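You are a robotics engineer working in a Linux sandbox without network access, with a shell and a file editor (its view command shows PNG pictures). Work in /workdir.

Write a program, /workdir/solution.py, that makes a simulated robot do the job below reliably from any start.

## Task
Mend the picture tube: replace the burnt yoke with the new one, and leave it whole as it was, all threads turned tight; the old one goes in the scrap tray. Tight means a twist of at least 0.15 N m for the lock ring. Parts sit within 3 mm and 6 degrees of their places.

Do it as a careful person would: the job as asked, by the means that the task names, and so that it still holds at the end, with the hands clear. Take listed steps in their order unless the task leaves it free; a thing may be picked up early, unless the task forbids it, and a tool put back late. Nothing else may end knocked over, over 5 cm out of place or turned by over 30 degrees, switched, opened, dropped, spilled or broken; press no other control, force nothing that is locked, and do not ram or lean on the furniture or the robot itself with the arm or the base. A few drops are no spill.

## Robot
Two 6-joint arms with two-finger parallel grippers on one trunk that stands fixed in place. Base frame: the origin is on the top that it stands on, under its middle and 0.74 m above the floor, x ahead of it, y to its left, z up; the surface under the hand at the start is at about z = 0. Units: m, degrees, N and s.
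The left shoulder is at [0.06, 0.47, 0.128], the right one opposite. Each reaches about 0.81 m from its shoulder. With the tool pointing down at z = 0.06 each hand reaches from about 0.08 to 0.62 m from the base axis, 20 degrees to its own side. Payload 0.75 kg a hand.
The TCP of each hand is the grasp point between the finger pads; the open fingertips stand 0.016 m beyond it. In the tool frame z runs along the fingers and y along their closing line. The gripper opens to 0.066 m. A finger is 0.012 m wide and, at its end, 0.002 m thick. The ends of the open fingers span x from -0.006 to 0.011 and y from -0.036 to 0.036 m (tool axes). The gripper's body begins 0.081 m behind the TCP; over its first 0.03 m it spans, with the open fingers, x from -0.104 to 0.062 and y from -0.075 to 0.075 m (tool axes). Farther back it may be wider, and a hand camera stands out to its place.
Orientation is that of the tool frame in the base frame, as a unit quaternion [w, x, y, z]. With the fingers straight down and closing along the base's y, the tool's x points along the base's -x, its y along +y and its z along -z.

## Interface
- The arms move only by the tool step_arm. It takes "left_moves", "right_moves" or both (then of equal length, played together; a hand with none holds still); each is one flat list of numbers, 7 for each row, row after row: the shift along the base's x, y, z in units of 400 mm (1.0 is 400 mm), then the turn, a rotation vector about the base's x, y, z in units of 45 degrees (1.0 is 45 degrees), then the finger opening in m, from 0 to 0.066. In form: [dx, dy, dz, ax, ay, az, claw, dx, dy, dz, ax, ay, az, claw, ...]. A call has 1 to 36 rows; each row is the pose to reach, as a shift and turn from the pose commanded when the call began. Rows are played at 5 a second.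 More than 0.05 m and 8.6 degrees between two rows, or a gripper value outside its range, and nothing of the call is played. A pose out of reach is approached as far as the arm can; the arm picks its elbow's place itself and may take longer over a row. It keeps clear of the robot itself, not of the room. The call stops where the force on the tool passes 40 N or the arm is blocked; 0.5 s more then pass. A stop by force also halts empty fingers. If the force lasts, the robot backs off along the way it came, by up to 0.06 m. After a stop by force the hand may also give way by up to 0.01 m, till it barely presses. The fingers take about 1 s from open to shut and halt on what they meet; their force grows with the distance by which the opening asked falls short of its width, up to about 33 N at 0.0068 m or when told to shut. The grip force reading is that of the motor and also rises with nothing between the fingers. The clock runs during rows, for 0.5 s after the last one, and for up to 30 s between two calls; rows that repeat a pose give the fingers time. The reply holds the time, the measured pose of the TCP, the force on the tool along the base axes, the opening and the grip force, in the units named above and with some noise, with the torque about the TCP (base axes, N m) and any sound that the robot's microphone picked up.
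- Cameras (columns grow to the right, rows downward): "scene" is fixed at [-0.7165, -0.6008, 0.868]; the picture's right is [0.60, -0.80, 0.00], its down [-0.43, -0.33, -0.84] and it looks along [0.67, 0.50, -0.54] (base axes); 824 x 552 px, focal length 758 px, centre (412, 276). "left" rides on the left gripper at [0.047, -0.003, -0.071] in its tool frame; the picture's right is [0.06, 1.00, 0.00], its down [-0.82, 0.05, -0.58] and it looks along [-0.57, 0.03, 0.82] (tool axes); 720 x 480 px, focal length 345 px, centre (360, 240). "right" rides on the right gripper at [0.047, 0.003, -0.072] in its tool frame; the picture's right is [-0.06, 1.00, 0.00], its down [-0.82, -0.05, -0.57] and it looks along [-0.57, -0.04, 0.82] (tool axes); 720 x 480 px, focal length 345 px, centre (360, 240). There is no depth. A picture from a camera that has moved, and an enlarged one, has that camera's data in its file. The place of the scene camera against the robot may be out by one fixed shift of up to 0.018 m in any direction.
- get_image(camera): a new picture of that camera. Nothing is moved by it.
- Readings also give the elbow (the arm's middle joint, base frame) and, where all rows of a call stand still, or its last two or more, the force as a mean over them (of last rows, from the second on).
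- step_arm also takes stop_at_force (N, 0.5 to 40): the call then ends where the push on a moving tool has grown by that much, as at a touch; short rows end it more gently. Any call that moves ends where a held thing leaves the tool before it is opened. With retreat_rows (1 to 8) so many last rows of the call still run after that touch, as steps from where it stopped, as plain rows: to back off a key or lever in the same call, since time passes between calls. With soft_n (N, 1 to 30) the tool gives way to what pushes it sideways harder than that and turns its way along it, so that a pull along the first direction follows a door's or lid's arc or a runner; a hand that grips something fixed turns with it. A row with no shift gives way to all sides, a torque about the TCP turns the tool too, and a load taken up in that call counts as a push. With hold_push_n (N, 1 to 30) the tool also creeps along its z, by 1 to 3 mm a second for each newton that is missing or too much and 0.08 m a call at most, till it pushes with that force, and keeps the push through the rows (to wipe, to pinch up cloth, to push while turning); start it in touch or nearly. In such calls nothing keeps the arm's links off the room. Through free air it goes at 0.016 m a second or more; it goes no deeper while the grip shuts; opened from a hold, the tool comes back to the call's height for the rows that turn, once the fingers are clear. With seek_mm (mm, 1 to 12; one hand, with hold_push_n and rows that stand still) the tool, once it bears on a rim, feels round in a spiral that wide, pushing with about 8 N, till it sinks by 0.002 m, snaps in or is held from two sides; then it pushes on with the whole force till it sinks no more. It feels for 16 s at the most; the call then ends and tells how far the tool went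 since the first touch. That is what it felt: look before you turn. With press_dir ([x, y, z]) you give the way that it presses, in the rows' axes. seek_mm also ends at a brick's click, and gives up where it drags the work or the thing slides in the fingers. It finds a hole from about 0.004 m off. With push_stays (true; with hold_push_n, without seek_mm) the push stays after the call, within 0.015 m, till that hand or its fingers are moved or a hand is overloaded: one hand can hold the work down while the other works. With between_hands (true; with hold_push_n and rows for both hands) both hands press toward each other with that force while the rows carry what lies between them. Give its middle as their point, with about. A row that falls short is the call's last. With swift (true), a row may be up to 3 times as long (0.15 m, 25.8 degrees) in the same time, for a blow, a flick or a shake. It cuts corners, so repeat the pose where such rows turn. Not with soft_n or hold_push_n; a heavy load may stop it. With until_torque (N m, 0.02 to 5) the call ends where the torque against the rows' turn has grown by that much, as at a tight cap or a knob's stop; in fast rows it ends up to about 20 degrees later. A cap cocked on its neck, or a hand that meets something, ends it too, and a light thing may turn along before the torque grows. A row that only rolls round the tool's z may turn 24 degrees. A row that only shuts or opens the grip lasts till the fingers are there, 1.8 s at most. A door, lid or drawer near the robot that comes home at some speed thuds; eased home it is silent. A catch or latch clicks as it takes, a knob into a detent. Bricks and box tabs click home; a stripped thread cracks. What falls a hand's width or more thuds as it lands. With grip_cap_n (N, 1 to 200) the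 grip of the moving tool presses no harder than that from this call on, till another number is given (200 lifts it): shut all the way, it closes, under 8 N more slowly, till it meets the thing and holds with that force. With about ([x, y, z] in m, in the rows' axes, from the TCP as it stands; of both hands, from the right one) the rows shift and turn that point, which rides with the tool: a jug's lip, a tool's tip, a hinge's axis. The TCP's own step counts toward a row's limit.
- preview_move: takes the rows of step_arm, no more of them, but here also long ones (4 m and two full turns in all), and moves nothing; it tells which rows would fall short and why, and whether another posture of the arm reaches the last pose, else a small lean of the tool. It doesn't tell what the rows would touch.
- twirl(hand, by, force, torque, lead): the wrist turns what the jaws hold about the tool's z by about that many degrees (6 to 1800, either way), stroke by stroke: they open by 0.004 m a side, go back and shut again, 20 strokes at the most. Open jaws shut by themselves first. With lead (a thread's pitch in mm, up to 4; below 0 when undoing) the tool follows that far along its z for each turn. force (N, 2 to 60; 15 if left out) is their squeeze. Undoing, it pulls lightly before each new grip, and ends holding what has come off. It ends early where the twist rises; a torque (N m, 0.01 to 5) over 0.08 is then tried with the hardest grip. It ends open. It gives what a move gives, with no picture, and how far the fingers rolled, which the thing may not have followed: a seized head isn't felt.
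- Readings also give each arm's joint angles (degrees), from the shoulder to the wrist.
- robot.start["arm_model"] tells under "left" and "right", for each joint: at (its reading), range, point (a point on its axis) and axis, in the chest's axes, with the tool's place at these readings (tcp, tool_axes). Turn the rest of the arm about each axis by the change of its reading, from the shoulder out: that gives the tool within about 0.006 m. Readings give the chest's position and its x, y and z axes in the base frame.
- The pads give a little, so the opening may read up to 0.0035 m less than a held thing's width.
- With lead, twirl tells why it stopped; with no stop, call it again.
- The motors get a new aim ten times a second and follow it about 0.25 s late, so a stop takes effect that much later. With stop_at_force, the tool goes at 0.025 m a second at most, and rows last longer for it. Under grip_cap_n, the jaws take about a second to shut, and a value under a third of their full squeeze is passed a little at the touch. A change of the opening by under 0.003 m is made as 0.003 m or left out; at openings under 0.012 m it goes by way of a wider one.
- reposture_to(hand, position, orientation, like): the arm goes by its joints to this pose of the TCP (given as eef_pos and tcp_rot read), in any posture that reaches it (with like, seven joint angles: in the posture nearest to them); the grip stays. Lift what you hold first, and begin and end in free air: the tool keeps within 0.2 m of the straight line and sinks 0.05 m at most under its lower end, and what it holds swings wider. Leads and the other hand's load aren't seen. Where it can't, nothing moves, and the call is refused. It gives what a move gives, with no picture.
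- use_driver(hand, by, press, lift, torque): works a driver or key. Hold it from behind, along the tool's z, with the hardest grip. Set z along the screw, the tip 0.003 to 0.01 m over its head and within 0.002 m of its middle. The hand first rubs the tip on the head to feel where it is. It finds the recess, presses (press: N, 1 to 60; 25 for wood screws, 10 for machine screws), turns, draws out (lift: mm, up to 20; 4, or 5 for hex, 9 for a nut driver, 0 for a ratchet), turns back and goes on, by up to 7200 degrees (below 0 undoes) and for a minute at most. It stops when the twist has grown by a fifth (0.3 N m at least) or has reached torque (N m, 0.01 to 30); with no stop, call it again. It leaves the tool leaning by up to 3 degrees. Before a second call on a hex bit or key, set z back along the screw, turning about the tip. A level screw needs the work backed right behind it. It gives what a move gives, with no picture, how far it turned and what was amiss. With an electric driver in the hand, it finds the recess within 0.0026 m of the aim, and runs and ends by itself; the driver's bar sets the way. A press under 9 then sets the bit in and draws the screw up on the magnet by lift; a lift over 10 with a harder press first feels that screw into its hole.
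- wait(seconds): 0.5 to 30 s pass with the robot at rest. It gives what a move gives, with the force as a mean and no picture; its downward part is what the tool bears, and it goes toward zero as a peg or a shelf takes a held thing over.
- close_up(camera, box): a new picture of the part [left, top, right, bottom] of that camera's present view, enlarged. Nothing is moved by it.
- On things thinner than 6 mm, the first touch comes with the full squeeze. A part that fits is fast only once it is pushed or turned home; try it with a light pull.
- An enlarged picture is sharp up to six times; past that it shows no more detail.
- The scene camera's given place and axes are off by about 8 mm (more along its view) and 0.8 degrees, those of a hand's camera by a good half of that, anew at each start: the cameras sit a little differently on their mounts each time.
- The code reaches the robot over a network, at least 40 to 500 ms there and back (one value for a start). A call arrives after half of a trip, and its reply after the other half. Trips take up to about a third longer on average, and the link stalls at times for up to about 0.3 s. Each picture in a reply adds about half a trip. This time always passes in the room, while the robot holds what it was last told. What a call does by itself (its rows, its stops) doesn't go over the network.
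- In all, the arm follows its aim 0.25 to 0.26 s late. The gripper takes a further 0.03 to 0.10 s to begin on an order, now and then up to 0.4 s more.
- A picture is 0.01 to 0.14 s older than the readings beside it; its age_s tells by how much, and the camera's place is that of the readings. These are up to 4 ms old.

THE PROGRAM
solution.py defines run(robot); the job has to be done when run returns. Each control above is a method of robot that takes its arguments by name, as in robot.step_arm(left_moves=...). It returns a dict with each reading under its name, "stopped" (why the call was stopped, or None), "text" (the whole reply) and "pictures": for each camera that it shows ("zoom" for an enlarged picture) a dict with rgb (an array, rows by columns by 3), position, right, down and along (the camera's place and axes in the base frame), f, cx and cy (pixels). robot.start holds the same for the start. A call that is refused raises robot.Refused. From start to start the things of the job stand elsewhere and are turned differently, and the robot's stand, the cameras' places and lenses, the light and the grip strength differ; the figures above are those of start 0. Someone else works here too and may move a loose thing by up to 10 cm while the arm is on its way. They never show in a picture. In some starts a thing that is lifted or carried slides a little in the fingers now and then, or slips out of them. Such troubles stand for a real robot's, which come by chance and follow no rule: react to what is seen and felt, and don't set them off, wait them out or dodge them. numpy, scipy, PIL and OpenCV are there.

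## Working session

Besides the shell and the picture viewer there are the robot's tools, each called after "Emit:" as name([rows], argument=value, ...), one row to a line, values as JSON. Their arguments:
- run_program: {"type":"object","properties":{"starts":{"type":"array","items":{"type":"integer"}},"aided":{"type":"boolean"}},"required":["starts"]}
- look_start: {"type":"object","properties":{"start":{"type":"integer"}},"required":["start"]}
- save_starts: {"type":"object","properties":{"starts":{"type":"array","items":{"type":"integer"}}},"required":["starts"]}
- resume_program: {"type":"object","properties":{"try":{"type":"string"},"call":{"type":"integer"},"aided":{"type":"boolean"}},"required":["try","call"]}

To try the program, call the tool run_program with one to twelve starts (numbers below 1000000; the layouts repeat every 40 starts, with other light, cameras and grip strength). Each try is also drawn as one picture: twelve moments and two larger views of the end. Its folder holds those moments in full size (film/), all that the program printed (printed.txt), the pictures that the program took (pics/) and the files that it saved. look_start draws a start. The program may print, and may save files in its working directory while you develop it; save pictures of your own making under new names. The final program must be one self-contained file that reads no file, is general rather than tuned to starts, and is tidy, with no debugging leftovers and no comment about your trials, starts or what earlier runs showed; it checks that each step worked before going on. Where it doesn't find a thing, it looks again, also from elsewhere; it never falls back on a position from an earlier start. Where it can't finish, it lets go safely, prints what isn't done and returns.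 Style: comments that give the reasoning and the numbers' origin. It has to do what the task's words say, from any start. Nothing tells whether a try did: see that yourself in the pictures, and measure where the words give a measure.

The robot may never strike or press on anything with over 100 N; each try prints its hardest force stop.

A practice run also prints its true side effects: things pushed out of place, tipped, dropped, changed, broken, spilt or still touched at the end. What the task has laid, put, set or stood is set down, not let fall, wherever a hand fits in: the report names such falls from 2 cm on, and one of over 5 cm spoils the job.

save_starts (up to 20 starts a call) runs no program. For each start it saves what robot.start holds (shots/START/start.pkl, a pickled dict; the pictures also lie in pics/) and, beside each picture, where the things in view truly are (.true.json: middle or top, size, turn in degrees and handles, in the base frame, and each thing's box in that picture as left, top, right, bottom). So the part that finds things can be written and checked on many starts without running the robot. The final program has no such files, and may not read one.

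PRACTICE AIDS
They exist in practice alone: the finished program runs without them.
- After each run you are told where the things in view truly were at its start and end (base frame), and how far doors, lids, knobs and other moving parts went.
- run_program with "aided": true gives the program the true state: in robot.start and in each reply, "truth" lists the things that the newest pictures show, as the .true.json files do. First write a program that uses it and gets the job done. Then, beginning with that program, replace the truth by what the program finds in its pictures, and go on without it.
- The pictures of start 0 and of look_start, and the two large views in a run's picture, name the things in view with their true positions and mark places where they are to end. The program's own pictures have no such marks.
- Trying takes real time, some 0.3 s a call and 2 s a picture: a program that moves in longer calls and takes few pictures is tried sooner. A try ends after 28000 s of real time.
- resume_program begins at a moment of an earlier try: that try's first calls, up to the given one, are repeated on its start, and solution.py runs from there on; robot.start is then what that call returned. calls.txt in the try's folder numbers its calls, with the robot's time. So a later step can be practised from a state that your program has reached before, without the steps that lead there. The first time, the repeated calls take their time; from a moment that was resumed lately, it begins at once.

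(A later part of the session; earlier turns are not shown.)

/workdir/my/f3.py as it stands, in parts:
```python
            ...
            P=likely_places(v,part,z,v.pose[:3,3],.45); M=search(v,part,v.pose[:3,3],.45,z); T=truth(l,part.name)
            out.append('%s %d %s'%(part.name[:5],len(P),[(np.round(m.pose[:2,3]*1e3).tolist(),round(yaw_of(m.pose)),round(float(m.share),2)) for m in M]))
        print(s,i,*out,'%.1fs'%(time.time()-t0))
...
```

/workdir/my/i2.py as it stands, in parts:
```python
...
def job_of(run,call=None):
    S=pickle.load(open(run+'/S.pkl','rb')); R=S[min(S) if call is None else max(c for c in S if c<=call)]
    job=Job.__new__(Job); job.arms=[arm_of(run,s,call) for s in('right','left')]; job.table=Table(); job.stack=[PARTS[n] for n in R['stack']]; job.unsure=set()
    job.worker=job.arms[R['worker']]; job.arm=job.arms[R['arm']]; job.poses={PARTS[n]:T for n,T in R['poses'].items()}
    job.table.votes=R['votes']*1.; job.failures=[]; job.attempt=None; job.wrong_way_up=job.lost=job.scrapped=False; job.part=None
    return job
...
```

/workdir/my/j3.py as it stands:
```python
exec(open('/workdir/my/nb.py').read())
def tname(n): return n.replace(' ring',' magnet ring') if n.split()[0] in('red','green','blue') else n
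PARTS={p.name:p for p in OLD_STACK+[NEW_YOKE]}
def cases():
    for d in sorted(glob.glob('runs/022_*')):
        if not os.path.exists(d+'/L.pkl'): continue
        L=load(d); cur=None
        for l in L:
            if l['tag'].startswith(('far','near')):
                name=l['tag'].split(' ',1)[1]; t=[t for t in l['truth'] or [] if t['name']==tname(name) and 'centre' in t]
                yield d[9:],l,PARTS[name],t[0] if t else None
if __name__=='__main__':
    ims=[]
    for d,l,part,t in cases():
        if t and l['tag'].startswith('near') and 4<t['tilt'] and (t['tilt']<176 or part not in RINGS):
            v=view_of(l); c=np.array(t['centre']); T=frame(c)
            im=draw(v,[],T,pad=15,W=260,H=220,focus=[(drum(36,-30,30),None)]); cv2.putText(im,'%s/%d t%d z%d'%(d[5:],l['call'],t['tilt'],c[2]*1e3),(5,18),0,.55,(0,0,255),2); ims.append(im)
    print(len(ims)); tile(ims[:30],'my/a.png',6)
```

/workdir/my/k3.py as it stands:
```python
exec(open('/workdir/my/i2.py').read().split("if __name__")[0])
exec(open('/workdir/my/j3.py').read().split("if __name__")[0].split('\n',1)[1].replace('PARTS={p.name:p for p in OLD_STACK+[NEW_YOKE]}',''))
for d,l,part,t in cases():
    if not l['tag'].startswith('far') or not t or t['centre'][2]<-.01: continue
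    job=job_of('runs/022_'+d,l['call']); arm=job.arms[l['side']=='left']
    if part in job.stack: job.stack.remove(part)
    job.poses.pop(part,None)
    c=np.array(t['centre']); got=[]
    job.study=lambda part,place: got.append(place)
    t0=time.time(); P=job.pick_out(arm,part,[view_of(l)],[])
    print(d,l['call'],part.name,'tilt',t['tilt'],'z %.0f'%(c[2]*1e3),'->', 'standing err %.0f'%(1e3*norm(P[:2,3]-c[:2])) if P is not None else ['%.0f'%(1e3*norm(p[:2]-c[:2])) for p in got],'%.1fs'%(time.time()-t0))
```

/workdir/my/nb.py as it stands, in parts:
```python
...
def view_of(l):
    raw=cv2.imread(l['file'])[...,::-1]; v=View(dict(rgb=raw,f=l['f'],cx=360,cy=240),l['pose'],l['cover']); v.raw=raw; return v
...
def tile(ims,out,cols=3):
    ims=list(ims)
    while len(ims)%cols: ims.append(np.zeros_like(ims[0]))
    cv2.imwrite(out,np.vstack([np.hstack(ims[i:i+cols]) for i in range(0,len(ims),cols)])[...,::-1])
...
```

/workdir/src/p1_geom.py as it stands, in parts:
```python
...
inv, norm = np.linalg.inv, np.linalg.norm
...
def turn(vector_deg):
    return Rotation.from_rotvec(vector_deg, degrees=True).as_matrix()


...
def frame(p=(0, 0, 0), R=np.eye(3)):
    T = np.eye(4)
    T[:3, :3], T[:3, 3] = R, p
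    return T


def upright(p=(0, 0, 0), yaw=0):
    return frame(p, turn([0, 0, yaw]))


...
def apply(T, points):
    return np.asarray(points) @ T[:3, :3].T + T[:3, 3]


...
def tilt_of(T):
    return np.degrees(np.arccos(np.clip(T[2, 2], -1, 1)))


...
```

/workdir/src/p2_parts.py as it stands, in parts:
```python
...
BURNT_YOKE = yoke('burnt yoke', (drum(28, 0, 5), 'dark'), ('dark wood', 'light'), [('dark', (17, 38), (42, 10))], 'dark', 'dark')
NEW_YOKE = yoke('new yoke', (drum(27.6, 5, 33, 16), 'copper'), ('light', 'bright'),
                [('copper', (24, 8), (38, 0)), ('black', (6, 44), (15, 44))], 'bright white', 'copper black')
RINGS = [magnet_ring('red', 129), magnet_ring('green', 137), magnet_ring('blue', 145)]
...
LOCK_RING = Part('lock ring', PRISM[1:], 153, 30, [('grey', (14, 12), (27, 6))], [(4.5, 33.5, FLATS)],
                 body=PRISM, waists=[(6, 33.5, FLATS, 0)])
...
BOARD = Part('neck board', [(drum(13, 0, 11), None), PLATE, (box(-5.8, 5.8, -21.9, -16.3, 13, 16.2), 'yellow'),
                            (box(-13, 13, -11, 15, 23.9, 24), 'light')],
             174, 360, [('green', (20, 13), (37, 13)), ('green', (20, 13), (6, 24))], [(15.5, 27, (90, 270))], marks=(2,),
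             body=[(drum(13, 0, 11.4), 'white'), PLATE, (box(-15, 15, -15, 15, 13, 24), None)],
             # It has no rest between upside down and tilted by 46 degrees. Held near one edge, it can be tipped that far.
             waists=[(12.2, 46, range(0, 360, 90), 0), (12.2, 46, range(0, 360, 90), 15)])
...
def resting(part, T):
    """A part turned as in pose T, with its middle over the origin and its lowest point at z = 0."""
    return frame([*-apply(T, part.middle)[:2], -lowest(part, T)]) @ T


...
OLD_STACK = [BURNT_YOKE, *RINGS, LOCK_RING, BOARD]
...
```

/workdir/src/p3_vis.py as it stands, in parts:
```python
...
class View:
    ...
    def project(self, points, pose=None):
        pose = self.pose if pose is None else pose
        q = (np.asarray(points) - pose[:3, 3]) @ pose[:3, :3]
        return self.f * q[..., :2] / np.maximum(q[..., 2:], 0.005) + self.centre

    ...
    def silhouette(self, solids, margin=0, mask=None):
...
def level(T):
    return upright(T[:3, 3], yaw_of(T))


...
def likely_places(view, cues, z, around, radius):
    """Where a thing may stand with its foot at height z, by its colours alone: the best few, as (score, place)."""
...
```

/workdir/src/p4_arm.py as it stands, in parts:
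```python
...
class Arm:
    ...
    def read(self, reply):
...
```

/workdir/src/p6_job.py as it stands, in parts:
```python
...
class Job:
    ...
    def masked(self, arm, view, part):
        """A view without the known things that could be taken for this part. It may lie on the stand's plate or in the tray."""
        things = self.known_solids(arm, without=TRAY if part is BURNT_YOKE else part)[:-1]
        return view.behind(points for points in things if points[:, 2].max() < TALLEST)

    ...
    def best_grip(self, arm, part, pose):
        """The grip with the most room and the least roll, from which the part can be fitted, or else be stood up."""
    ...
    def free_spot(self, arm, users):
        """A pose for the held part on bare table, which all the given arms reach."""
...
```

View /workdir/my/a.png

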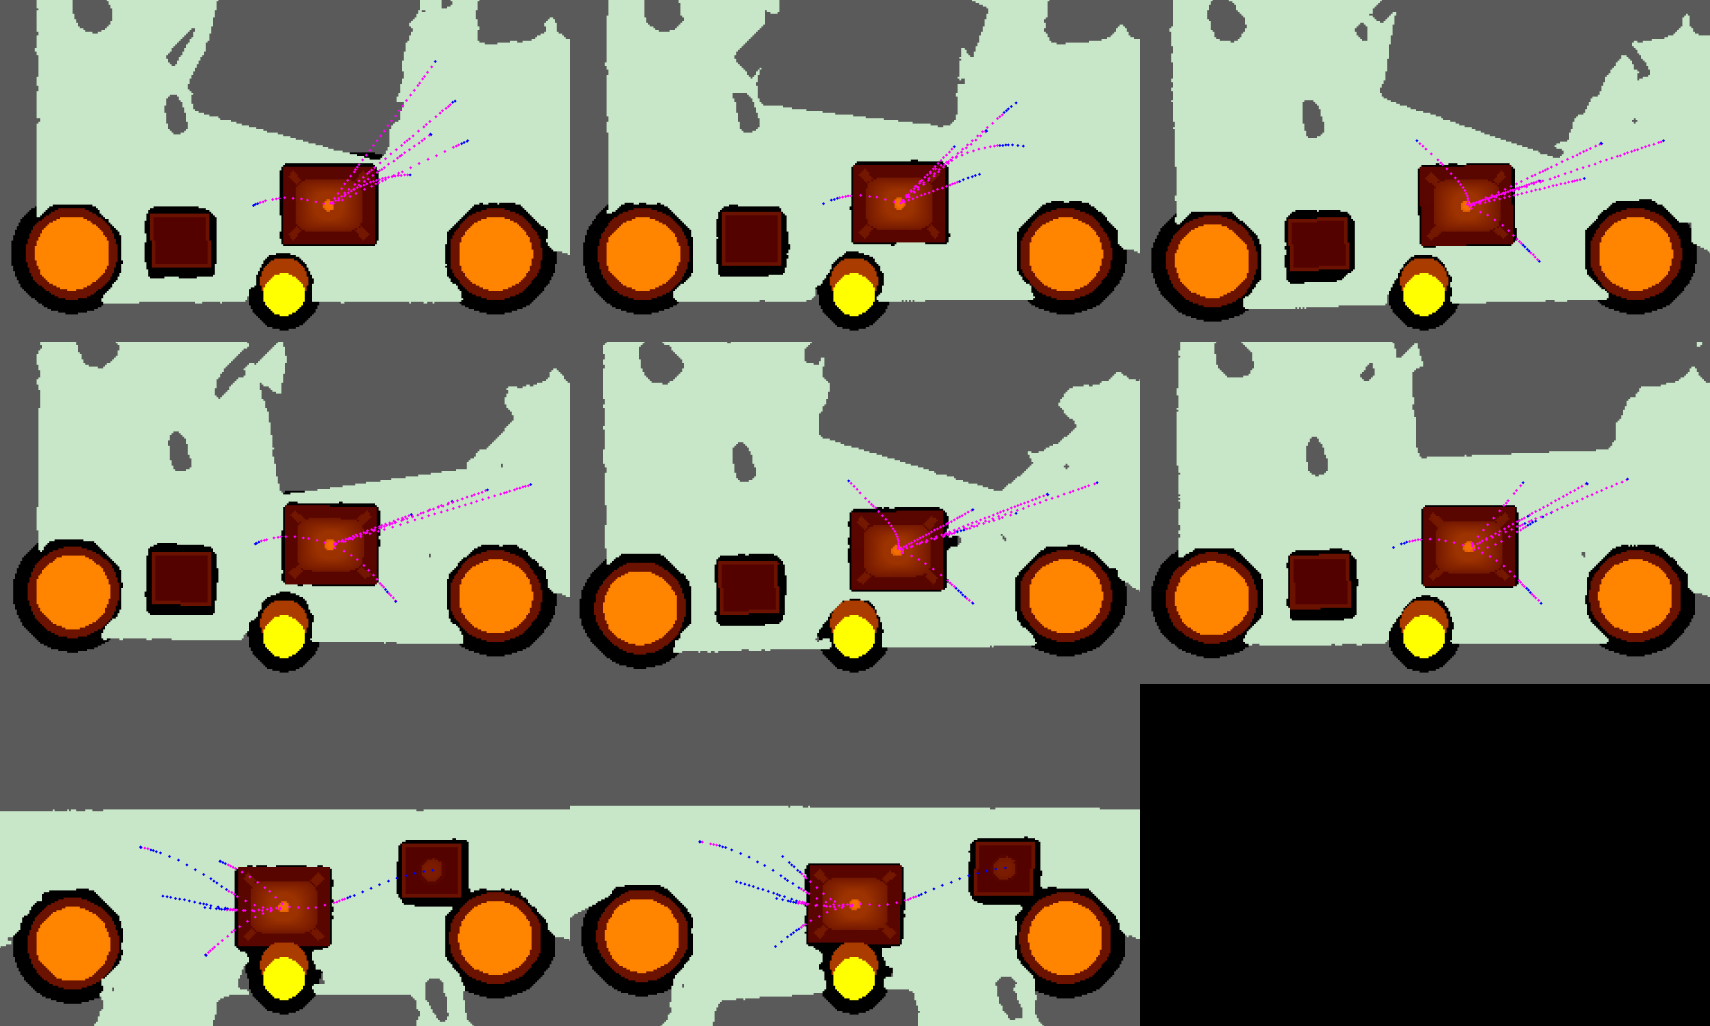

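```bash
cd /workdir; cat > my/k4.py <<'E'
exec(open('/workdir/my/i2.py').read().split("if __name__")[0])
def log(*a): print('   ',*a)
def lean_s(T): return np.degrees(np.arcsin(-T[2,0]))
def cycle(job,arm,part,pose,rest):
    for k in range(4):
        job.poses[part]=pose
        t=time.time()
        try: g=job.best_grip(arm,part,pose)
        except Trouble as e: print('  TROUBLE',e); return
        if g.plain: print('  plain'); return
        arm.load,arm.held=part,inv(g.pose); del job.poses[part]
        try: P=job.free_spot(arm,[arm])
        except Trouble as e: print('  TROUBLE',e); return
        print('  put tilt %.0f lean %.0f at'%(tilt_of(P),lean_s(P@g.pose)),(P[:3,3]*1e3).round(),'%.1fs'%(time.time()-t)); arm.load=None
        tl=rest(tilt_of(P)); ax=np.cross([0,0,1],P[:3,2]); ax/=norm(ax)+1e-9
        R=turn(ax*(tl-tilt_of(P)))@P[:3,:3]
        pose=upright(apply(P,part.middle)*[1,1,0])@resting(part,frame(R=R))
        if tl==0: pose=level(pose)
def fresh(run):
    job=job_of(run); job.stack=[]; return job,job.worker
for run,part,p,tilt,yaw in [('024_start3',BOARD,(.25,-.28),180,20),('024_start3',BOARD,(.3,-.25),46,100),('024_start22',LOCK_RING,(.061,.347),0,0),('024_start3',LOCK_RING,(.061,-.128),0,10),
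        ('024_start3',LOCK_RING,(.25,-.3),180,10),('024_start3',LOCK_RING,(.25,-.3),90,40),('024_start3',NEW_YOKE,(.25,-.3),99,40),('024_start3',BURNT_YOKE,(.1,.09),99,140),('024_start3',NEW_YOKE,(.25,-.3),180,40),('024_start3',RINGS[0],(.0,-.25),90,40)]:
    job,arm=fresh('runs/'+run); job.poses.pop(NEW_YOKE,None)
    print(run,part.name,p,tilt)
    pose=upright([*p,0],yaw)@resting(part,frame(R=turn([tilt,0,0])))
    rest={BOARD:lambda t:0 if t<25 else 46 if t<110 else 180,LOCK_RING:lambda t:0 if t<70 else 90 if t<110 else 180}.get(part,lambda t:0 if t<45 else 99 if t<140 else 180)
    cycle(job,arm,part,pose,rest)
E
python3 my/k4.py
```

```text
024_start3 neck board (0.25, -0.28) 180
        grip neck board cost 3.74 w 40 heading 20 LEAN 12 tilt 180
        spot [((np.float64(245.0), np.float64(-290.0)), np.float64(1.15)), ((np.float64(33.0), np.float64(-162.0)), np.float64(1.44)), ((np.float64(241.0), np.float64(-318.0)), np.float64(0.91)), ((np.float64(34.0), np.float64(-188.0)), np.float64(1.35)), ((np.float64(46.0), np.float64(-224.0)), np.float64(0.88)), ((np.float64(225.0), np.float64(-274.0)), np.float64(1.18)), ((np.float64(234.0), np.float64(-340.0)), np.float64(0.88)), ((np.float64(34.0), np.float64(-264.0)), np.float64(0.53)), ((np.float64(232.0), np.float64(-358.0)), np.float64(0.41))]
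  put tilt 126 lean -42 at [ 232. -358.   26.] 3.0s
        grip neck board cost 3.25 w 40 heading -90 LEAN 25 tilt 180
        spot [((np.float64(243.0), np.float64(-290.0)), np.float64(1.8)), ((np.float64(29.0), np.float64(-163.0)), np.float64(1.95)), ((np.float64(239.0), np.float64(-318.0)), np.float64(1.56)), ((np.float64(32.0), np.float64(-189.0)), np.float64(1.78)), ((np.float64(48.0), np.float64(-225.0)), np.float64(1.53)), ((np.float64(223.0), np.float64(-274.0)), np.float64(1.83)), ((np.float64(232.0), np.float64(-339.0)), np.float64(1.55)), ((np.float64(33.0), np.float64(-264.0)), np.float64(1.0)), ((np.float64(232.0), np.float64(-357.0)), np.float64(1.07))]
  put tilt 113 lean -42 at [  33. -264.   26.] 3.1s
        grip neck board cost 3.35 w 40 heading 0 LEAN 35 tilt 180
        spot [((np.float64(242.0), np.float64(-289.0)), np.float64(1.84)), ((np.float64(29.0), np.float64(-163.0)), np.float64(2.0)), ((np.float64(238.0), np.float64(-317.0)), np.float64(1.56)), ((np.float64(49.0), np.float64(-189.0)), np.float64(1.8)), ((np.float64(49.0), np.float64(-225.0)), np.float64(1.53)), ((np.float64(222.0), np.float64(-276.0)), np.float64(1.53)), ((np.float64(246.0), np.float64(-354.0)), np.float64(1.55)), ((np.float64(32.0), np.float64(-264.0)), np.float64(0.93)), ((np.float64(238.0), np.float64(-378.0)), np.float64(1.2))]
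  put tilt 103 lean -42 at [  32. -264.   25.] 3.2s
        grip neck board cost 1.58 w 40 heading -0 LEAN 0 tilt 46
        spot [((np.float64(252.0), np.float64(-292.0)), np.float64(0.53)), ((np.float64(35.0), np.float64(-158.0)), np.float64(0.9)), ((np.float64(248.0), np.float64(-320.0)), np.float64(0.07))]
  put tilt 1 lean 45 at [ 248. -320.    0.] 1.1s
024_start3 neck board (0.3, -0.25) 46
        grip neck board cost 2.01 w 40 heading -170 LEAN -0 tilt 46
        spot [((np.float64(252.0), np.float64(-296.0)), np.float64(1.5)), ((np.float64(33.0), np.float64(-159.0)), np.float64(1.46)), ((np.float64(244.0), np.float64(-319.0)), np.float64(1.15)), ((np.float64(36.0), np.float64(-186.0)), np.float64(1.12)), ((np.float64(36.0), np.float64(-222.0)), np.float64(1.06)), ((np.float64(228.0), np.float64(-276.0)), np.float64(1.15)), ((np.float64(236.0), np.float64(-342.0)), np.float64(0.9)), ((np.float64(43.0), np.float64(-264.0)), np.float64(0.32)), ((np.float64(232.0), np.float64(-369.0)), np.float64(0.46))]
  put tilt 4 lean -42 at [  43. -264.    1.] 2.7s
        grip neck board cost 0.06 w 22 heading 180
  plain
024_start22 lock ring (0.061, 0.347) 0
        grip lock ring cost 3.41 w 27.5 heading -105 LEAN -42 tilt 0
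        spot [((np.float64(156.0), np.float64(220.0)), np.float64(0.05))]
  put tilt 0 lean -42 at [156. 220.   0.] 0.6s
        grip lock ring cost 0.01 w 28.5 heading -60
  plain
024_start3 lock ring (0.061, -0.128) 0
        grip lock ring cost 1.52 w 28.5 heading 55
  plain
024_start3 lock ring (0.25, -0.3) 180
        grip lock ring cost 3.32 w 27.5 heading -5 LEAN 35 tilt 180
        spot [((np.float64(253.0), np.float64(-297.0)), np.float64(1.5)), ((np.float64(32.0), np.float64(-159.0)), np.float64(1.38)), ((np.float64(249.0), np.float64(-325.0)), np.float64(1.34)), ((np.float64(35.0), np.float64(-187.0)), np.float64(1.21)), ((np.float64(34.0), np.float64(-222.0)), np.float64(0.71)), ((np.float64(227.0), np.float64(-276.0)), np.float64(1.15)), ((np.float64(236.0), np.float64(-341.0)), np.float64(0.87)), ((np.float64(38.0), np.float64(-266.0)), np.float64(0.23)), ((np.float64(187.0), np.float64(-252.0)), np.float64(1.31))]
  put tilt 103 lean -42 at [  38. -266.   19.] 2.9s
        grip lock ring cost 1.96 w 27.5 heading -165 LEAN 25 tilt 90
        spot [((np.float64(252.0), np.float64(-296.0)), np.float64(1.5)), ((np.float64(33.0), np.float64(-159.0)), np.float64(1.46)), ((np.float64(244.0), np.float64(-319.0)), np.float64(1.15)), ((np.float64(37.0), np.float64(-186.0)), np.float64(1.12)), ((np.float64(37.0), np.float64(-222.0)), np.float64(1.06)), ((np.float64(228.0), np.float64(-276.0)), np.float64(1.15)), ((np.float64(237.0), np.float64(-342.0)), np.float64(0.9)), ((np.float64(42.0), np.float64(-264.0)), np.float64(0.31)), ((np.float64(186.0), np.float64(-251.0)), np.float64(1.24))]
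  put tilt 23 lean -42 at [  42. -264.    7.] 2.7s
        grip lock ring cost 0.00 w 28.5 heading 90
  plain
024_start3 lock ring (0.25, -0.3) 90
        grip lock ring cost 2.41 w 27.5 heading 130 LEAN -0 tilt 90
        spot [((np.float64(252.0), np.float64(-297.0)), np.float64(1.5)), ((np.float64(32.0), np.float64(-160.0)), np.float64(1.46)), ((np.float64(243.0), np.float64(-319.0)), np.float64(1.15)), ((np.float64(35.0), np.float64(-187.0)), np.float64(1.12)), ((np.float64(45.0), np.float64(-223.0)), np.float64(0.88)), ((np.float64(227.0), np.float64(-276.0)), np.float64(1.15)), ((np.float64(235.0), np.float64(-341.0)), np.float64(0.9)), ((np.float64(40.0), np.float64(-264.0)), np.float64(0.33)), ((np.float64(187.0), np.float64(-253.0)), np.float64(1.24))]
  put tilt 48 lean -42 at [  40. -264.   13.] 2.6s
        grip lock ring cost 0.01 w 28.5 heading 75
  plain
024_start3 new yoke (0.25, -0.3) 99
        grip new yoke cost 2.41 w 37 heading 130 LEAN -0 tilt 99
        spot [((np.float64(232.0), np.float64(-287.0)), np.float64(1.8)), ((np.float64(18.0), np.float64(-167.0)), np.float64(1.98)), ((np.float64(228.0), np.float64(-315.0)), np.float64(1.56)), ((np.float64(58.0), np.float64(-195.0)), np.float64(1.8)), ((np.float64(58.0), np.float64(-231.0)), np.float64(1.53)), ((np.float64(212.0), np.float64(-271.0)), np.float64(1.86)), ((np.float64(225.0), np.float64(-329.0)), np.float64(1.52)), ((np.float64(26.0), np.float64(-264.0)), np.float64(1.33)), ((np.float64(163.0), np.float64(-248.0)), np.float64(1.79))]
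  put tilt 57 lean -42 at [  26. -264.   23.] 2.7s
        grip new yoke cost 1.98 w 37 heading 180 LEAN 25 tilt 99
        spot [((np.float64(236.0), np.float64(-288.0)), np.float64(1.53)), ((np.float64(24.0), np.float64(-168.0)), np.float64(1.95)), ((np.float64(232.0), np.float64(-316.0)), np.float64(1.56)), ((np.float64(54.0), np.float64(-192.0)), np.float64(1.59)), ((np.float64(54.0), np.float64(-228.0)), np.float64(1.53)), ((np.float64(216.0), np.float64(-272.0)), np.float64(1.57)), ((np.float64(246.0), np.float64(-354.0)), np.float64(1.45)), ((np.float64(32.0), np.float64(-264.0)), np.float64(1.11)), ((np.float64(167.0), np.float64(-248.0)), np.float64(1.58))]
  put tilt 32 lean -42 at [  32. -264.   15.] 3.0s
        grip new yoke cost 0.04 w 38 heading 30
  plain
024_start3 burnt yoke (0.1, 0.09) 99
        grip burnt yoke cost 2.30 w 37 heading 50 LEAN 0 tilt 99
        spot [((np.float64(235.0), np.float64(-287.0)), np.float64(0.8)), ((np.float64(27.0), np.float64(-171.0)), np.float64(0.92)), ((np.float64(234.0), np.float64(-316.0)), np.float64(0.03))]
  put tilt 41 lean 58 at [ 234. -316.   18.] 1.2s
        grip burnt yoke cost 0.13 w 38 heading 150
  plain
024_start3 new yoke (0.25, -0.3) 180
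        grip new yoke cost 2.94 w 50 heading -5 LEAN 58 tilt 180
        spot [((np.float64(231.0), np.float64(-286.0)), np.float64(1.2)), ((np.float64(21.0), np.float64(-171.0)), np.float64(1.47)), ((np.float64(227.0), np.float64(-314.0)), np.float64(1.17)), ((np.float64(25.0), np.float64(-199.0)), np.float64(1.11)), ((np.float64(19.0), np.float64(-226.0)), np.float64(0.44)), ((np.float64(210.0), np.float64(-276.0)), np.float64(0.88)), ((np.float64(251.0), np.float64(-363.0)), np.float64(0.89)), ((np.float64(23.0), np.float64(-270.0)), np.float64(0.3)), ((np.float64(190.0), np.float64(-269.0)), np.float64(0.88))]
  put tilt 80 lean -42 at [  23. -270.   28.] 3.6s
        grip new yoke cost 1.87 w 37 heading -165 LEAN 25 tilt 99
        spot [((np.float64(236.0), np.float64(-288.0)), np.float64(1.53)), ((np.float64(24.0), np.float64(-168.0)), np.float64(1.95)), ((np.float64(232.0), np.float64(-316.0)), np.float64(1.56)), ((np.float64(54.0), np.float64(-192.0)), np.float64(1.59)), ((np.float64(54.0), np.float64(-228.0)), np.float64(1.53)), ((np.float64(216.0), np.float64(-272.0)), np.float64(1.57)), ((np.float64(246.0), np.float64(-354.0)), np.float64(1.45)), ((np.float64(32.0), np.float64(-264.0)), np.float64(1.11)), ((np.float64(167.0), np.float64(-248.0)), np.float64(1.58))]
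  put tilt 32 lean -42 at [  32. -264.   15.] 3.0s
        grip new yoke cost 0.01 w 38 heading 75
  plain
024_start3 red ring (0.0, -0.25) 90
        grip red ring cost 2.31 w 31 heading 130 LEAN 12 tilt 90
        spot [((np.float64(252.0), np.float64(-295.0)), np.float64(1.5)), ((np.float64(34.0), np.float64(-158.0)), np.float64(1.46)), ((np.float64(245.0), np.float64(-319.0)), np.float64(1.15)), ((np.float64(37.0), np.float64(-186.0)), np.float64(1.12)), ((np.float64(43.0), np.float64(-222.0)), np.float64(0.88)), ((np.float64(229.0), np.float64(-276.0)), np.float64(1.15)), ((np.float64(237.0), np.float64(-342.0)), np.float64(0.9)), ((np.float64(42.0), np.float64(-264.0)), np.float64(0.33)), ((np.float64(186.0), np.float64(-251.0)), np.float64(1.24))]
  put tilt 36 lean -42 at [  42. -264.   11.] 2.8s
        grip red ring cost 1.50 w 31 heading 90 LEAN -0 tilt 0
        spot [((np.float64(252.0), np.float64(-292.0)), np.float64(0.08))]
  put tilt 0 lean -0 at [ 252. -292.    0.] 0.6s
        grip red ring cost 0.22 w 32 heading -60
  plain
```

```bash
cd /workdir; timeout 500 python3 my/k3.py 2>&1 | tail -50
```

```text
start15 140 lock ring tilt 0 z 163 -> [] 1.6s
start15 200 lock ring tilt 0 z 6 -> standing err 2 0.9s
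start15 235 blue ring tilt 0 z 149 -> [] 1.5s
start15 253 blue ring tilt 180 z 4 -> [] 1.5s
start15 273 green ring tilt 90 z 19 -> ['11'] 2.0s
start15 293 new yoke tilt 1 z 80 -> [] 0.9s
start17 66 neck board tilt 0 z 12 -> [] 1.3s
start18 66 neck board tilt 0 z 187 -> ['142'] 1.6s
start18 84 neck board tilt 180 z 12 -> ['559'] 2.0s
start18 138 lock ring tilt 180 z 6 -> standing err 4 1.1s
start18 158 blue ring tilt 0 z 4 -> standing err 3 1.1s
start18 179 green ring tilt 0 z 4 -> ['594'] 1.8s
start22 67 neck board tilt 0 z 12 -> [] 1.2s
start22 132 lock ring tilt 1 z 202 -> [] 1.7s
start22 250 new yoke tilt 0 z 22 -> ['135'] 1.5s
start3 65 neck board tilt 46 z 17 -> [] 1.1s
start3 125 lock ring tilt 1 z 201 -> ['142', '145'] 1.6s
start3 244 new yoke tilt 0 z 22 -> ['334'] 1.0s
start4 63 neck board tilt 180 z 12 -> [] 1.0s
start4 120 lock ring tilt 0 z 16 -> ['7', '512'] 1.5s
start4 140 blue ring tilt 90 z 19 -> ['14', '580'] 2.1s
start4 162 green ring tilt 0 z 4 -> standing err 7 1.6s
start4 207 burnt yoke tilt 102 z 25 -> ['5', '258', '283'] 2.5s
start4 228 new yoke tilt 11 z 27 -> ['267', '525'] 2.1s
start5 65 neck board tilt 0 z 12 -> ['726'] 2.9s
start5 122 lock ring tilt 180 z 6 -> standing err 4 1.1s
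start5 142 blue ring tilt 23 z 170 -> ['132'] 2.0s
start5 217 new yoke tilt 102 z 25 -> ['12', '326', '215'] 2.7s
start6 113 lock ring tilt 0 z 163 -> [] 1.6s
start6 168 lock ring tilt 180 z 6 -> standing err 3 1.0s
start6 189 blue ring tilt 0 z 4 -> standing err 4 1.4s
start6 227 red ring tilt 90 z 19 -> ['9'] 1.4s
start6 254 burnt yoke tilt 0 z 107 -> ['369', '157', '224'] 2.1s
start6 282 burnt yoke tilt 0 z 22 -> ['11', '209', '248'] 2.0s
start6 300 new yoke tilt 0 z 22 -> ['461', '635', '415'] 1.6s
start7 67 neck board tilt 0 z 12 -> [] 1.1s
start7 124 lock ring tilt 0 z 6 -> standing err 12 0.9s
start7 144 blue ring tilt 0 z 4 -> standing err 10 1.5s
start7 167 green ring tilt 27 z 12 -> [] 1.7s
start7 189 red ring tilt 180 z 4 -> standing err 8 0.6s
start7 220 burnt yoke tilt 0 z 22 -> ['244', '178', '449'] 2.2s
start7 236 new yoke tilt 0 z 22 -> standing err 6 1.6s
start7 257 new yoke tilt 10 z 27 -> ['367', '266', '394'] 1.8s
start8 65 neck board tilt 0 z 12 -> [] 1.2s
start8 117 lock ring tilt 0 z 163 -> [] 1.6s
start8 142 lock ring tilt 0 z 6 -> standing err 13 1.2s
start8 163 blue ring tilt 0 z 4 -> standing err 21 1.6s
start8 183 green ring tilt 135 z 16 -> ['22'] 2.4s
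start8 204 red ring tilt 0 z 133 -> ['465'] 1.4s
start8 253 new yoke tilt 0 z 22 -> ['524', '386', '429'] 1.4s
```

```bash
cd /workdir; cat > my/k5.py <<'E'
exec(open('/workdir/my/i2.py').read().split("if __name__")[0])
exec(open('/workdir/my/j3.py').read().split("if __name__")[0].split('\n',1)[1].replace('PARTS={p.name:p for p in OLD_STACK+[NEW_YOKE]}',''))
want={('start15',253),('start17',66),('start18',84),('start18',179),('start22',67),('start22',250),('start3',65),('start3',244),('start4',63),('start4',228),('start5',65),('start6',300),('start7',67),('start7',167),('start7',220),('start7',257),('start8',65),('start8',253)}
ims=[]
for d,l,part,t in cases():
    if (d,l['call']) not in want: continue
    job=job_of('runs/022_'+d,l['call']); arm=job.arms[l['side']=='left']
    if part in job.stack: job.stack.remove(part)
    job.poses.pop(part,None)
    v=job.masked(arm,view_of(l),part); m=v.silhouette(v.cover)
    im=v.raw.copy(); im[m>0]=(im[m>0]*.6+np.array([100,0,100])*.4).astype(np.uint8)
    c=np.array(t['centre']); p=v.project(c).astype(int); cv2.circle(im,tuple(p.tolist()),28,(255,0,0),2)
    cv2.putText(im,'%s %d %s'%(d,l['call'],part.name),(5,25),0,.9,(255,255,0),2)
    print(d,l['call'],[(round(s,2),round(1e3*norm(q[:2]-c[:2]))) for s,q in likely_places(v,part.patch,.004,v.pose[:3,3],.45)],list(p.name for p in job.stack))
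    ims.append(cv2.resize(im,None,fx=.55,fy=.55,interpolation=cv2.INTER_AREA))
tile(ims,'my/a.png',5)
E
python3 my/k5.py
```

```text
start15 253 [(np.float64(0.56), 415), (np.float64(0.56), 440), (np.float64(0.35), 392), (np.float64(0.33), 472)] ['burnt yoke', 'red ring', 'green ring']
start17 66 [(np.float64(0.52), 437), (np.float64(0.4), 742), (np.float64(0.34), 496), (np.float64(0.32), 505)] ['burnt yoke', 'red ring', 'green ring', 'blue ring', 'lock ring']
start18 84 [(np.float64(0.58), 234), (np.float64(0.42), 559), (np.float64(0.29), 254), (np.float64(0.28), 544)] ['burnt yoke', 'red ring', 'green ring', 'blue ring', 'lock ring']
start18 179 [(np.float64(0.59), 326), (np.float64(0.52), 336), (np.float64(0.46), 594), (np.float64(0.32), 312)] ['burnt yoke', 'red ring']
start22 67 [(np.float64(0.26), 514), (np.float64(0.24), 251), (np.float64(0.22), 243), (np.float64(0.19), 500)] ['burnt yoke', 'red ring', 'green ring', 'blue ring', 'lock ring']
start22 250 [(np.float64(0.92), 135), (np.float64(0.62), 472), (np.float64(0.54), 537), (np.float64(0.54), 441)] ['burnt yoke', 'red ring', 'green ring', 'blue ring', 'lock ring']
start3 65 [(np.float64(0.65), 288), (np.float64(0.42), 287), (np.float64(0.36), 430), (np.float64(0.28), 261)] ['burnt yoke', 'red ring', 'green ring', 'blue ring', 'lock ring']
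start3 244 [(np.float64(0.95), 334), (np.float64(0.82), 213), (np.float64(0.82), 229), (np.float64(0.73), 196)] ['burnt yoke', 'red ring', 'green ring', 'blue ring', 'lock ring']
start4 63 [(np.float64(0.58), 321), (np.float64(0.35), 335), (np.float64(0.31), 292), (np.float64(0.3), 302)] ['burnt yoke', 'red ring', 'green ring', 'blue ring', 'lock ring']
start4 228 [(np.float64(0.99), 267), (np.float64(0.98), 525), (np.float64(0.85), 293), (np.float64(0.85), 411)] ['burnt yoke']
start5 65 [(np.float64(0.53), 247), (np.float64(0.44), 567), (np.float64(0.4), 726), (np.float64(0.3), 435)] ['burnt yoke', 'red ring', 'green ring', 'blue ring', 'lock ring']
start6 300 [(np.float64(0.99), 461), (np.float64(0.97), 415), (np.float64(0.94), 433), (np.float64(0.93), 635)] ['burnt yoke']
start7 67 [(np.float64(0.63), 294), (np.float64(0.3), 275), (np.float64(0.29), 461), (np.float64(0.28), 309)] ['burnt yoke', 'red ring', 'green ring', 'blue ring', 'lock ring']
start7 167 [(np.float64(0.6), 261), (np.float64(0.58), 281), (np.float64(0.36), 441), (np.float64(0.31), 422)] ['burnt yoke', 'red ring']
start7 220 [(np.float64(0.97), 178), (np.float64(0.96), 524), (np.float64(0.94), 244), (np.float64(0.93), 449)] []
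start7 257 [(np.float64(0.92), 367), (np.float64(0.89), 266), (np.float64(0.89), 394), (np.float64(0.89), 227)] ['burnt yoke']
start8 65 [(np.float64(0.46), 405), (np.float64(0.25), 188), (np.float64(0.25), 561), (np.float64(0.25), 333)] ['burnt yoke', 'red ring', 'green ring', 'blue ring', 'lock ring']
start8 253 [(np.float64(0.98), 386), (np.float64(0.9), 429), (np.float64(0.84), 524), (np.float64(0.81), 231)] ['burnt yoke', 'red ring']
```

View /workdir/my/a.png

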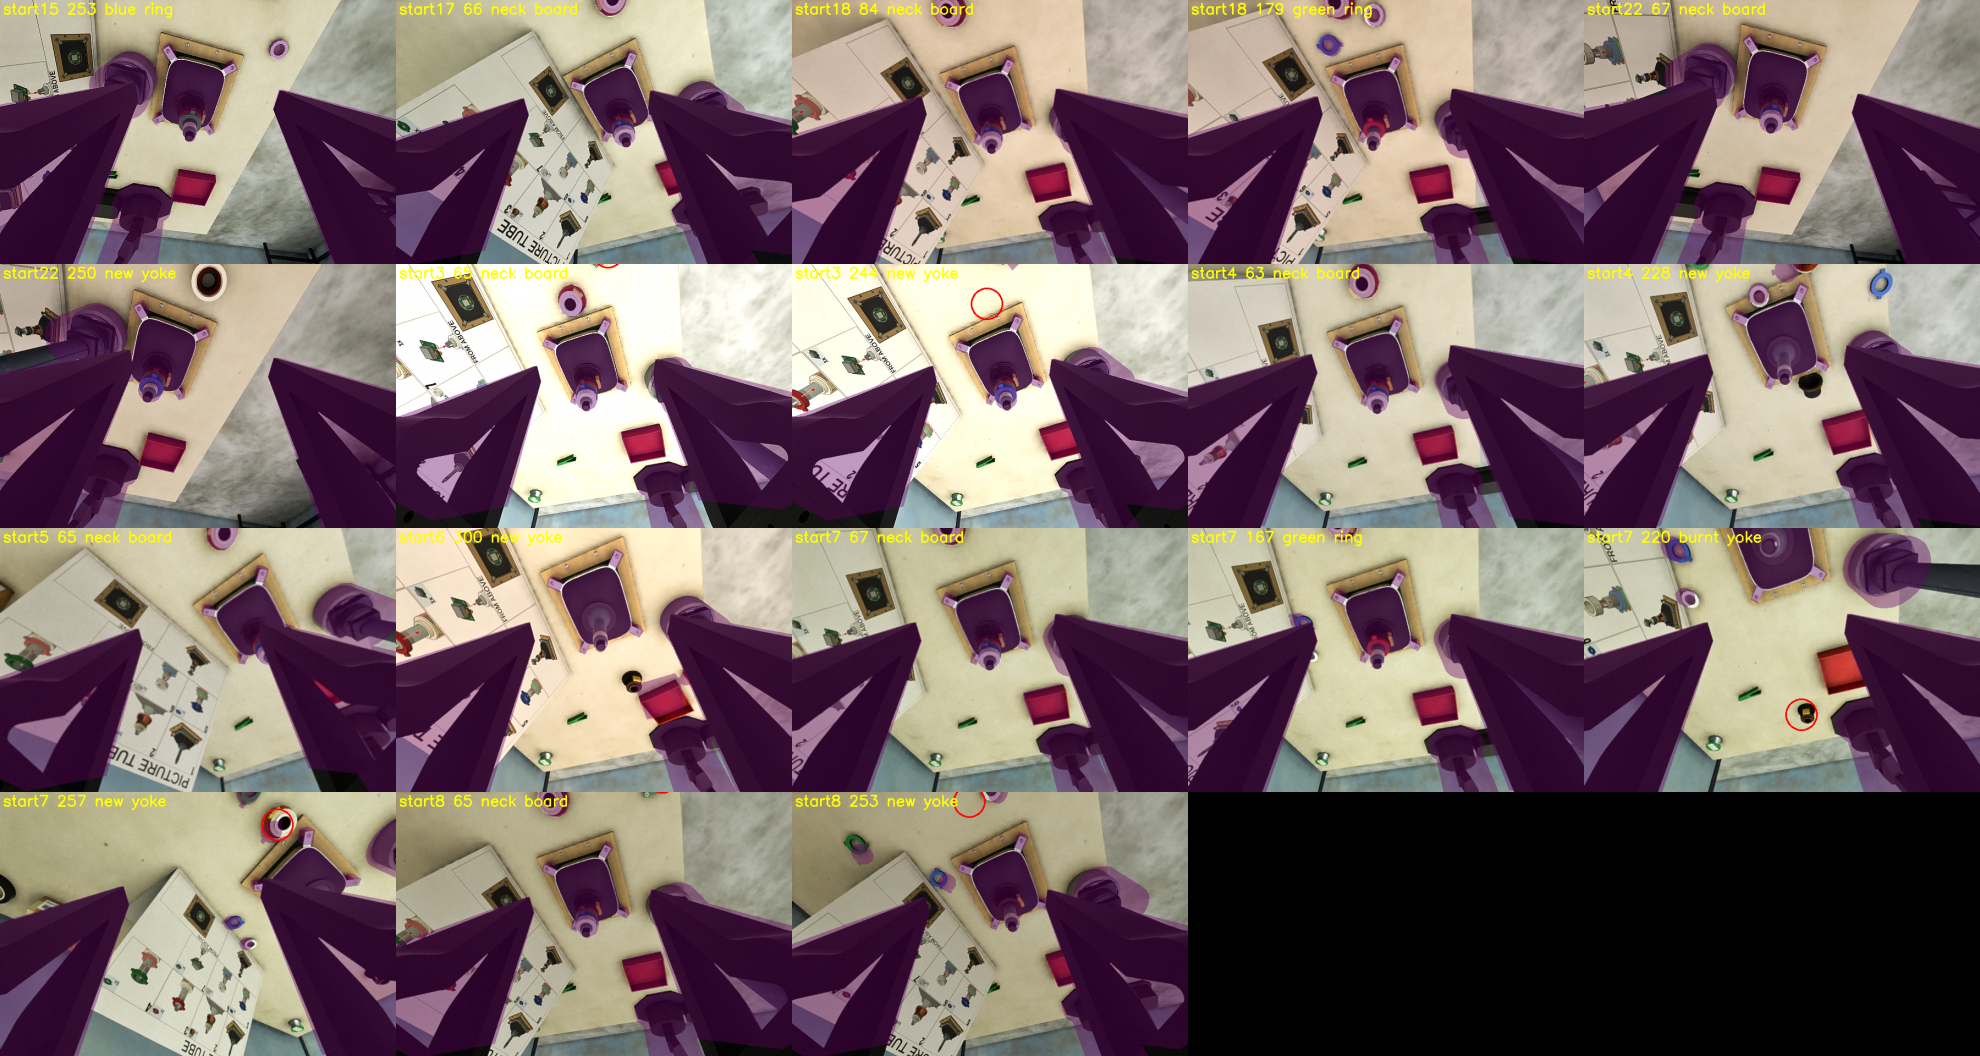

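```bash
cd /workdir; python3 my/i2.py runs/024_start3 runs/024_start2 runs/024_start7 runs/024_start9 runs/024_start17 runs/024_start27 2>&1 | cut -c1-250; ls -d runs/024*
```

```text
024_start3 7.5s neck  c0.06 | lock  c0.05 | blue  c0.00 | green c0.05 | red r c0.12 | burnt c0.00 | new 1 0.03 | red 1 0.12 | gre 1 0.05 | blu 1 0.00 | loc 1 0.05 | nec 1 0.06 | bur 1 0.00 | tray 0.00
024_start2 7.6s neck  c0.05 | lock  c0.00 | blue  c0.05 | green c0.11 | red r c0.03 | burnt c0.00 | new 1 0.00 | red 1 0.03 | gre 1 0.11 | blu 1 0.05 | loc 1 0.00 | nec 1 0.05 | bur 1 0.00 | tray 0.00
024_start7 7.8s neck  c0.10 | lock  c0.05 | blue  c0.00 | green c0.00 | red r c0.06 | burnt c0.05 | new 1 0.02 | red 1 0.06 | gre 1 0.00 | blu 1 0.02 | loc 1 0.05 | nec 1 0.11 | bur 1 0.12 | tray 0.00
024_start9 8.3s neck  c0.00 | lock  c0.05 | blue  c0.06 | green c0.03 | red r c0.00 | burnt c0.00 | new 1 0.00 | red 1 0.00 | gre 1 0.03 | blu 1 0.06 | loc 1 0.05 | nec 1 0.00 | bur 1 0.00 | tray 0.00
024_start17 7.7s neck  c0.06 | lock  c0.05 | blue  c0.00 | green c0.03 | red r c0.03 | burnt c0.00 | new 1 0.00 | red 1 0.03 | gre 1 0.03 | blu 1 0.00 | loc 1 0.05 | nec 1 0.06 | bur 1 0.00 | tray 0.00
runs/024_start12
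runs/024_start13
runs/024_start14
runs/024_start15
runs/024_start17
runs/024_start2
runs/024_start22
runs/024_start27
runs/024_start3
runs/024_start36
runs/024_start7
runs/024_start9
```

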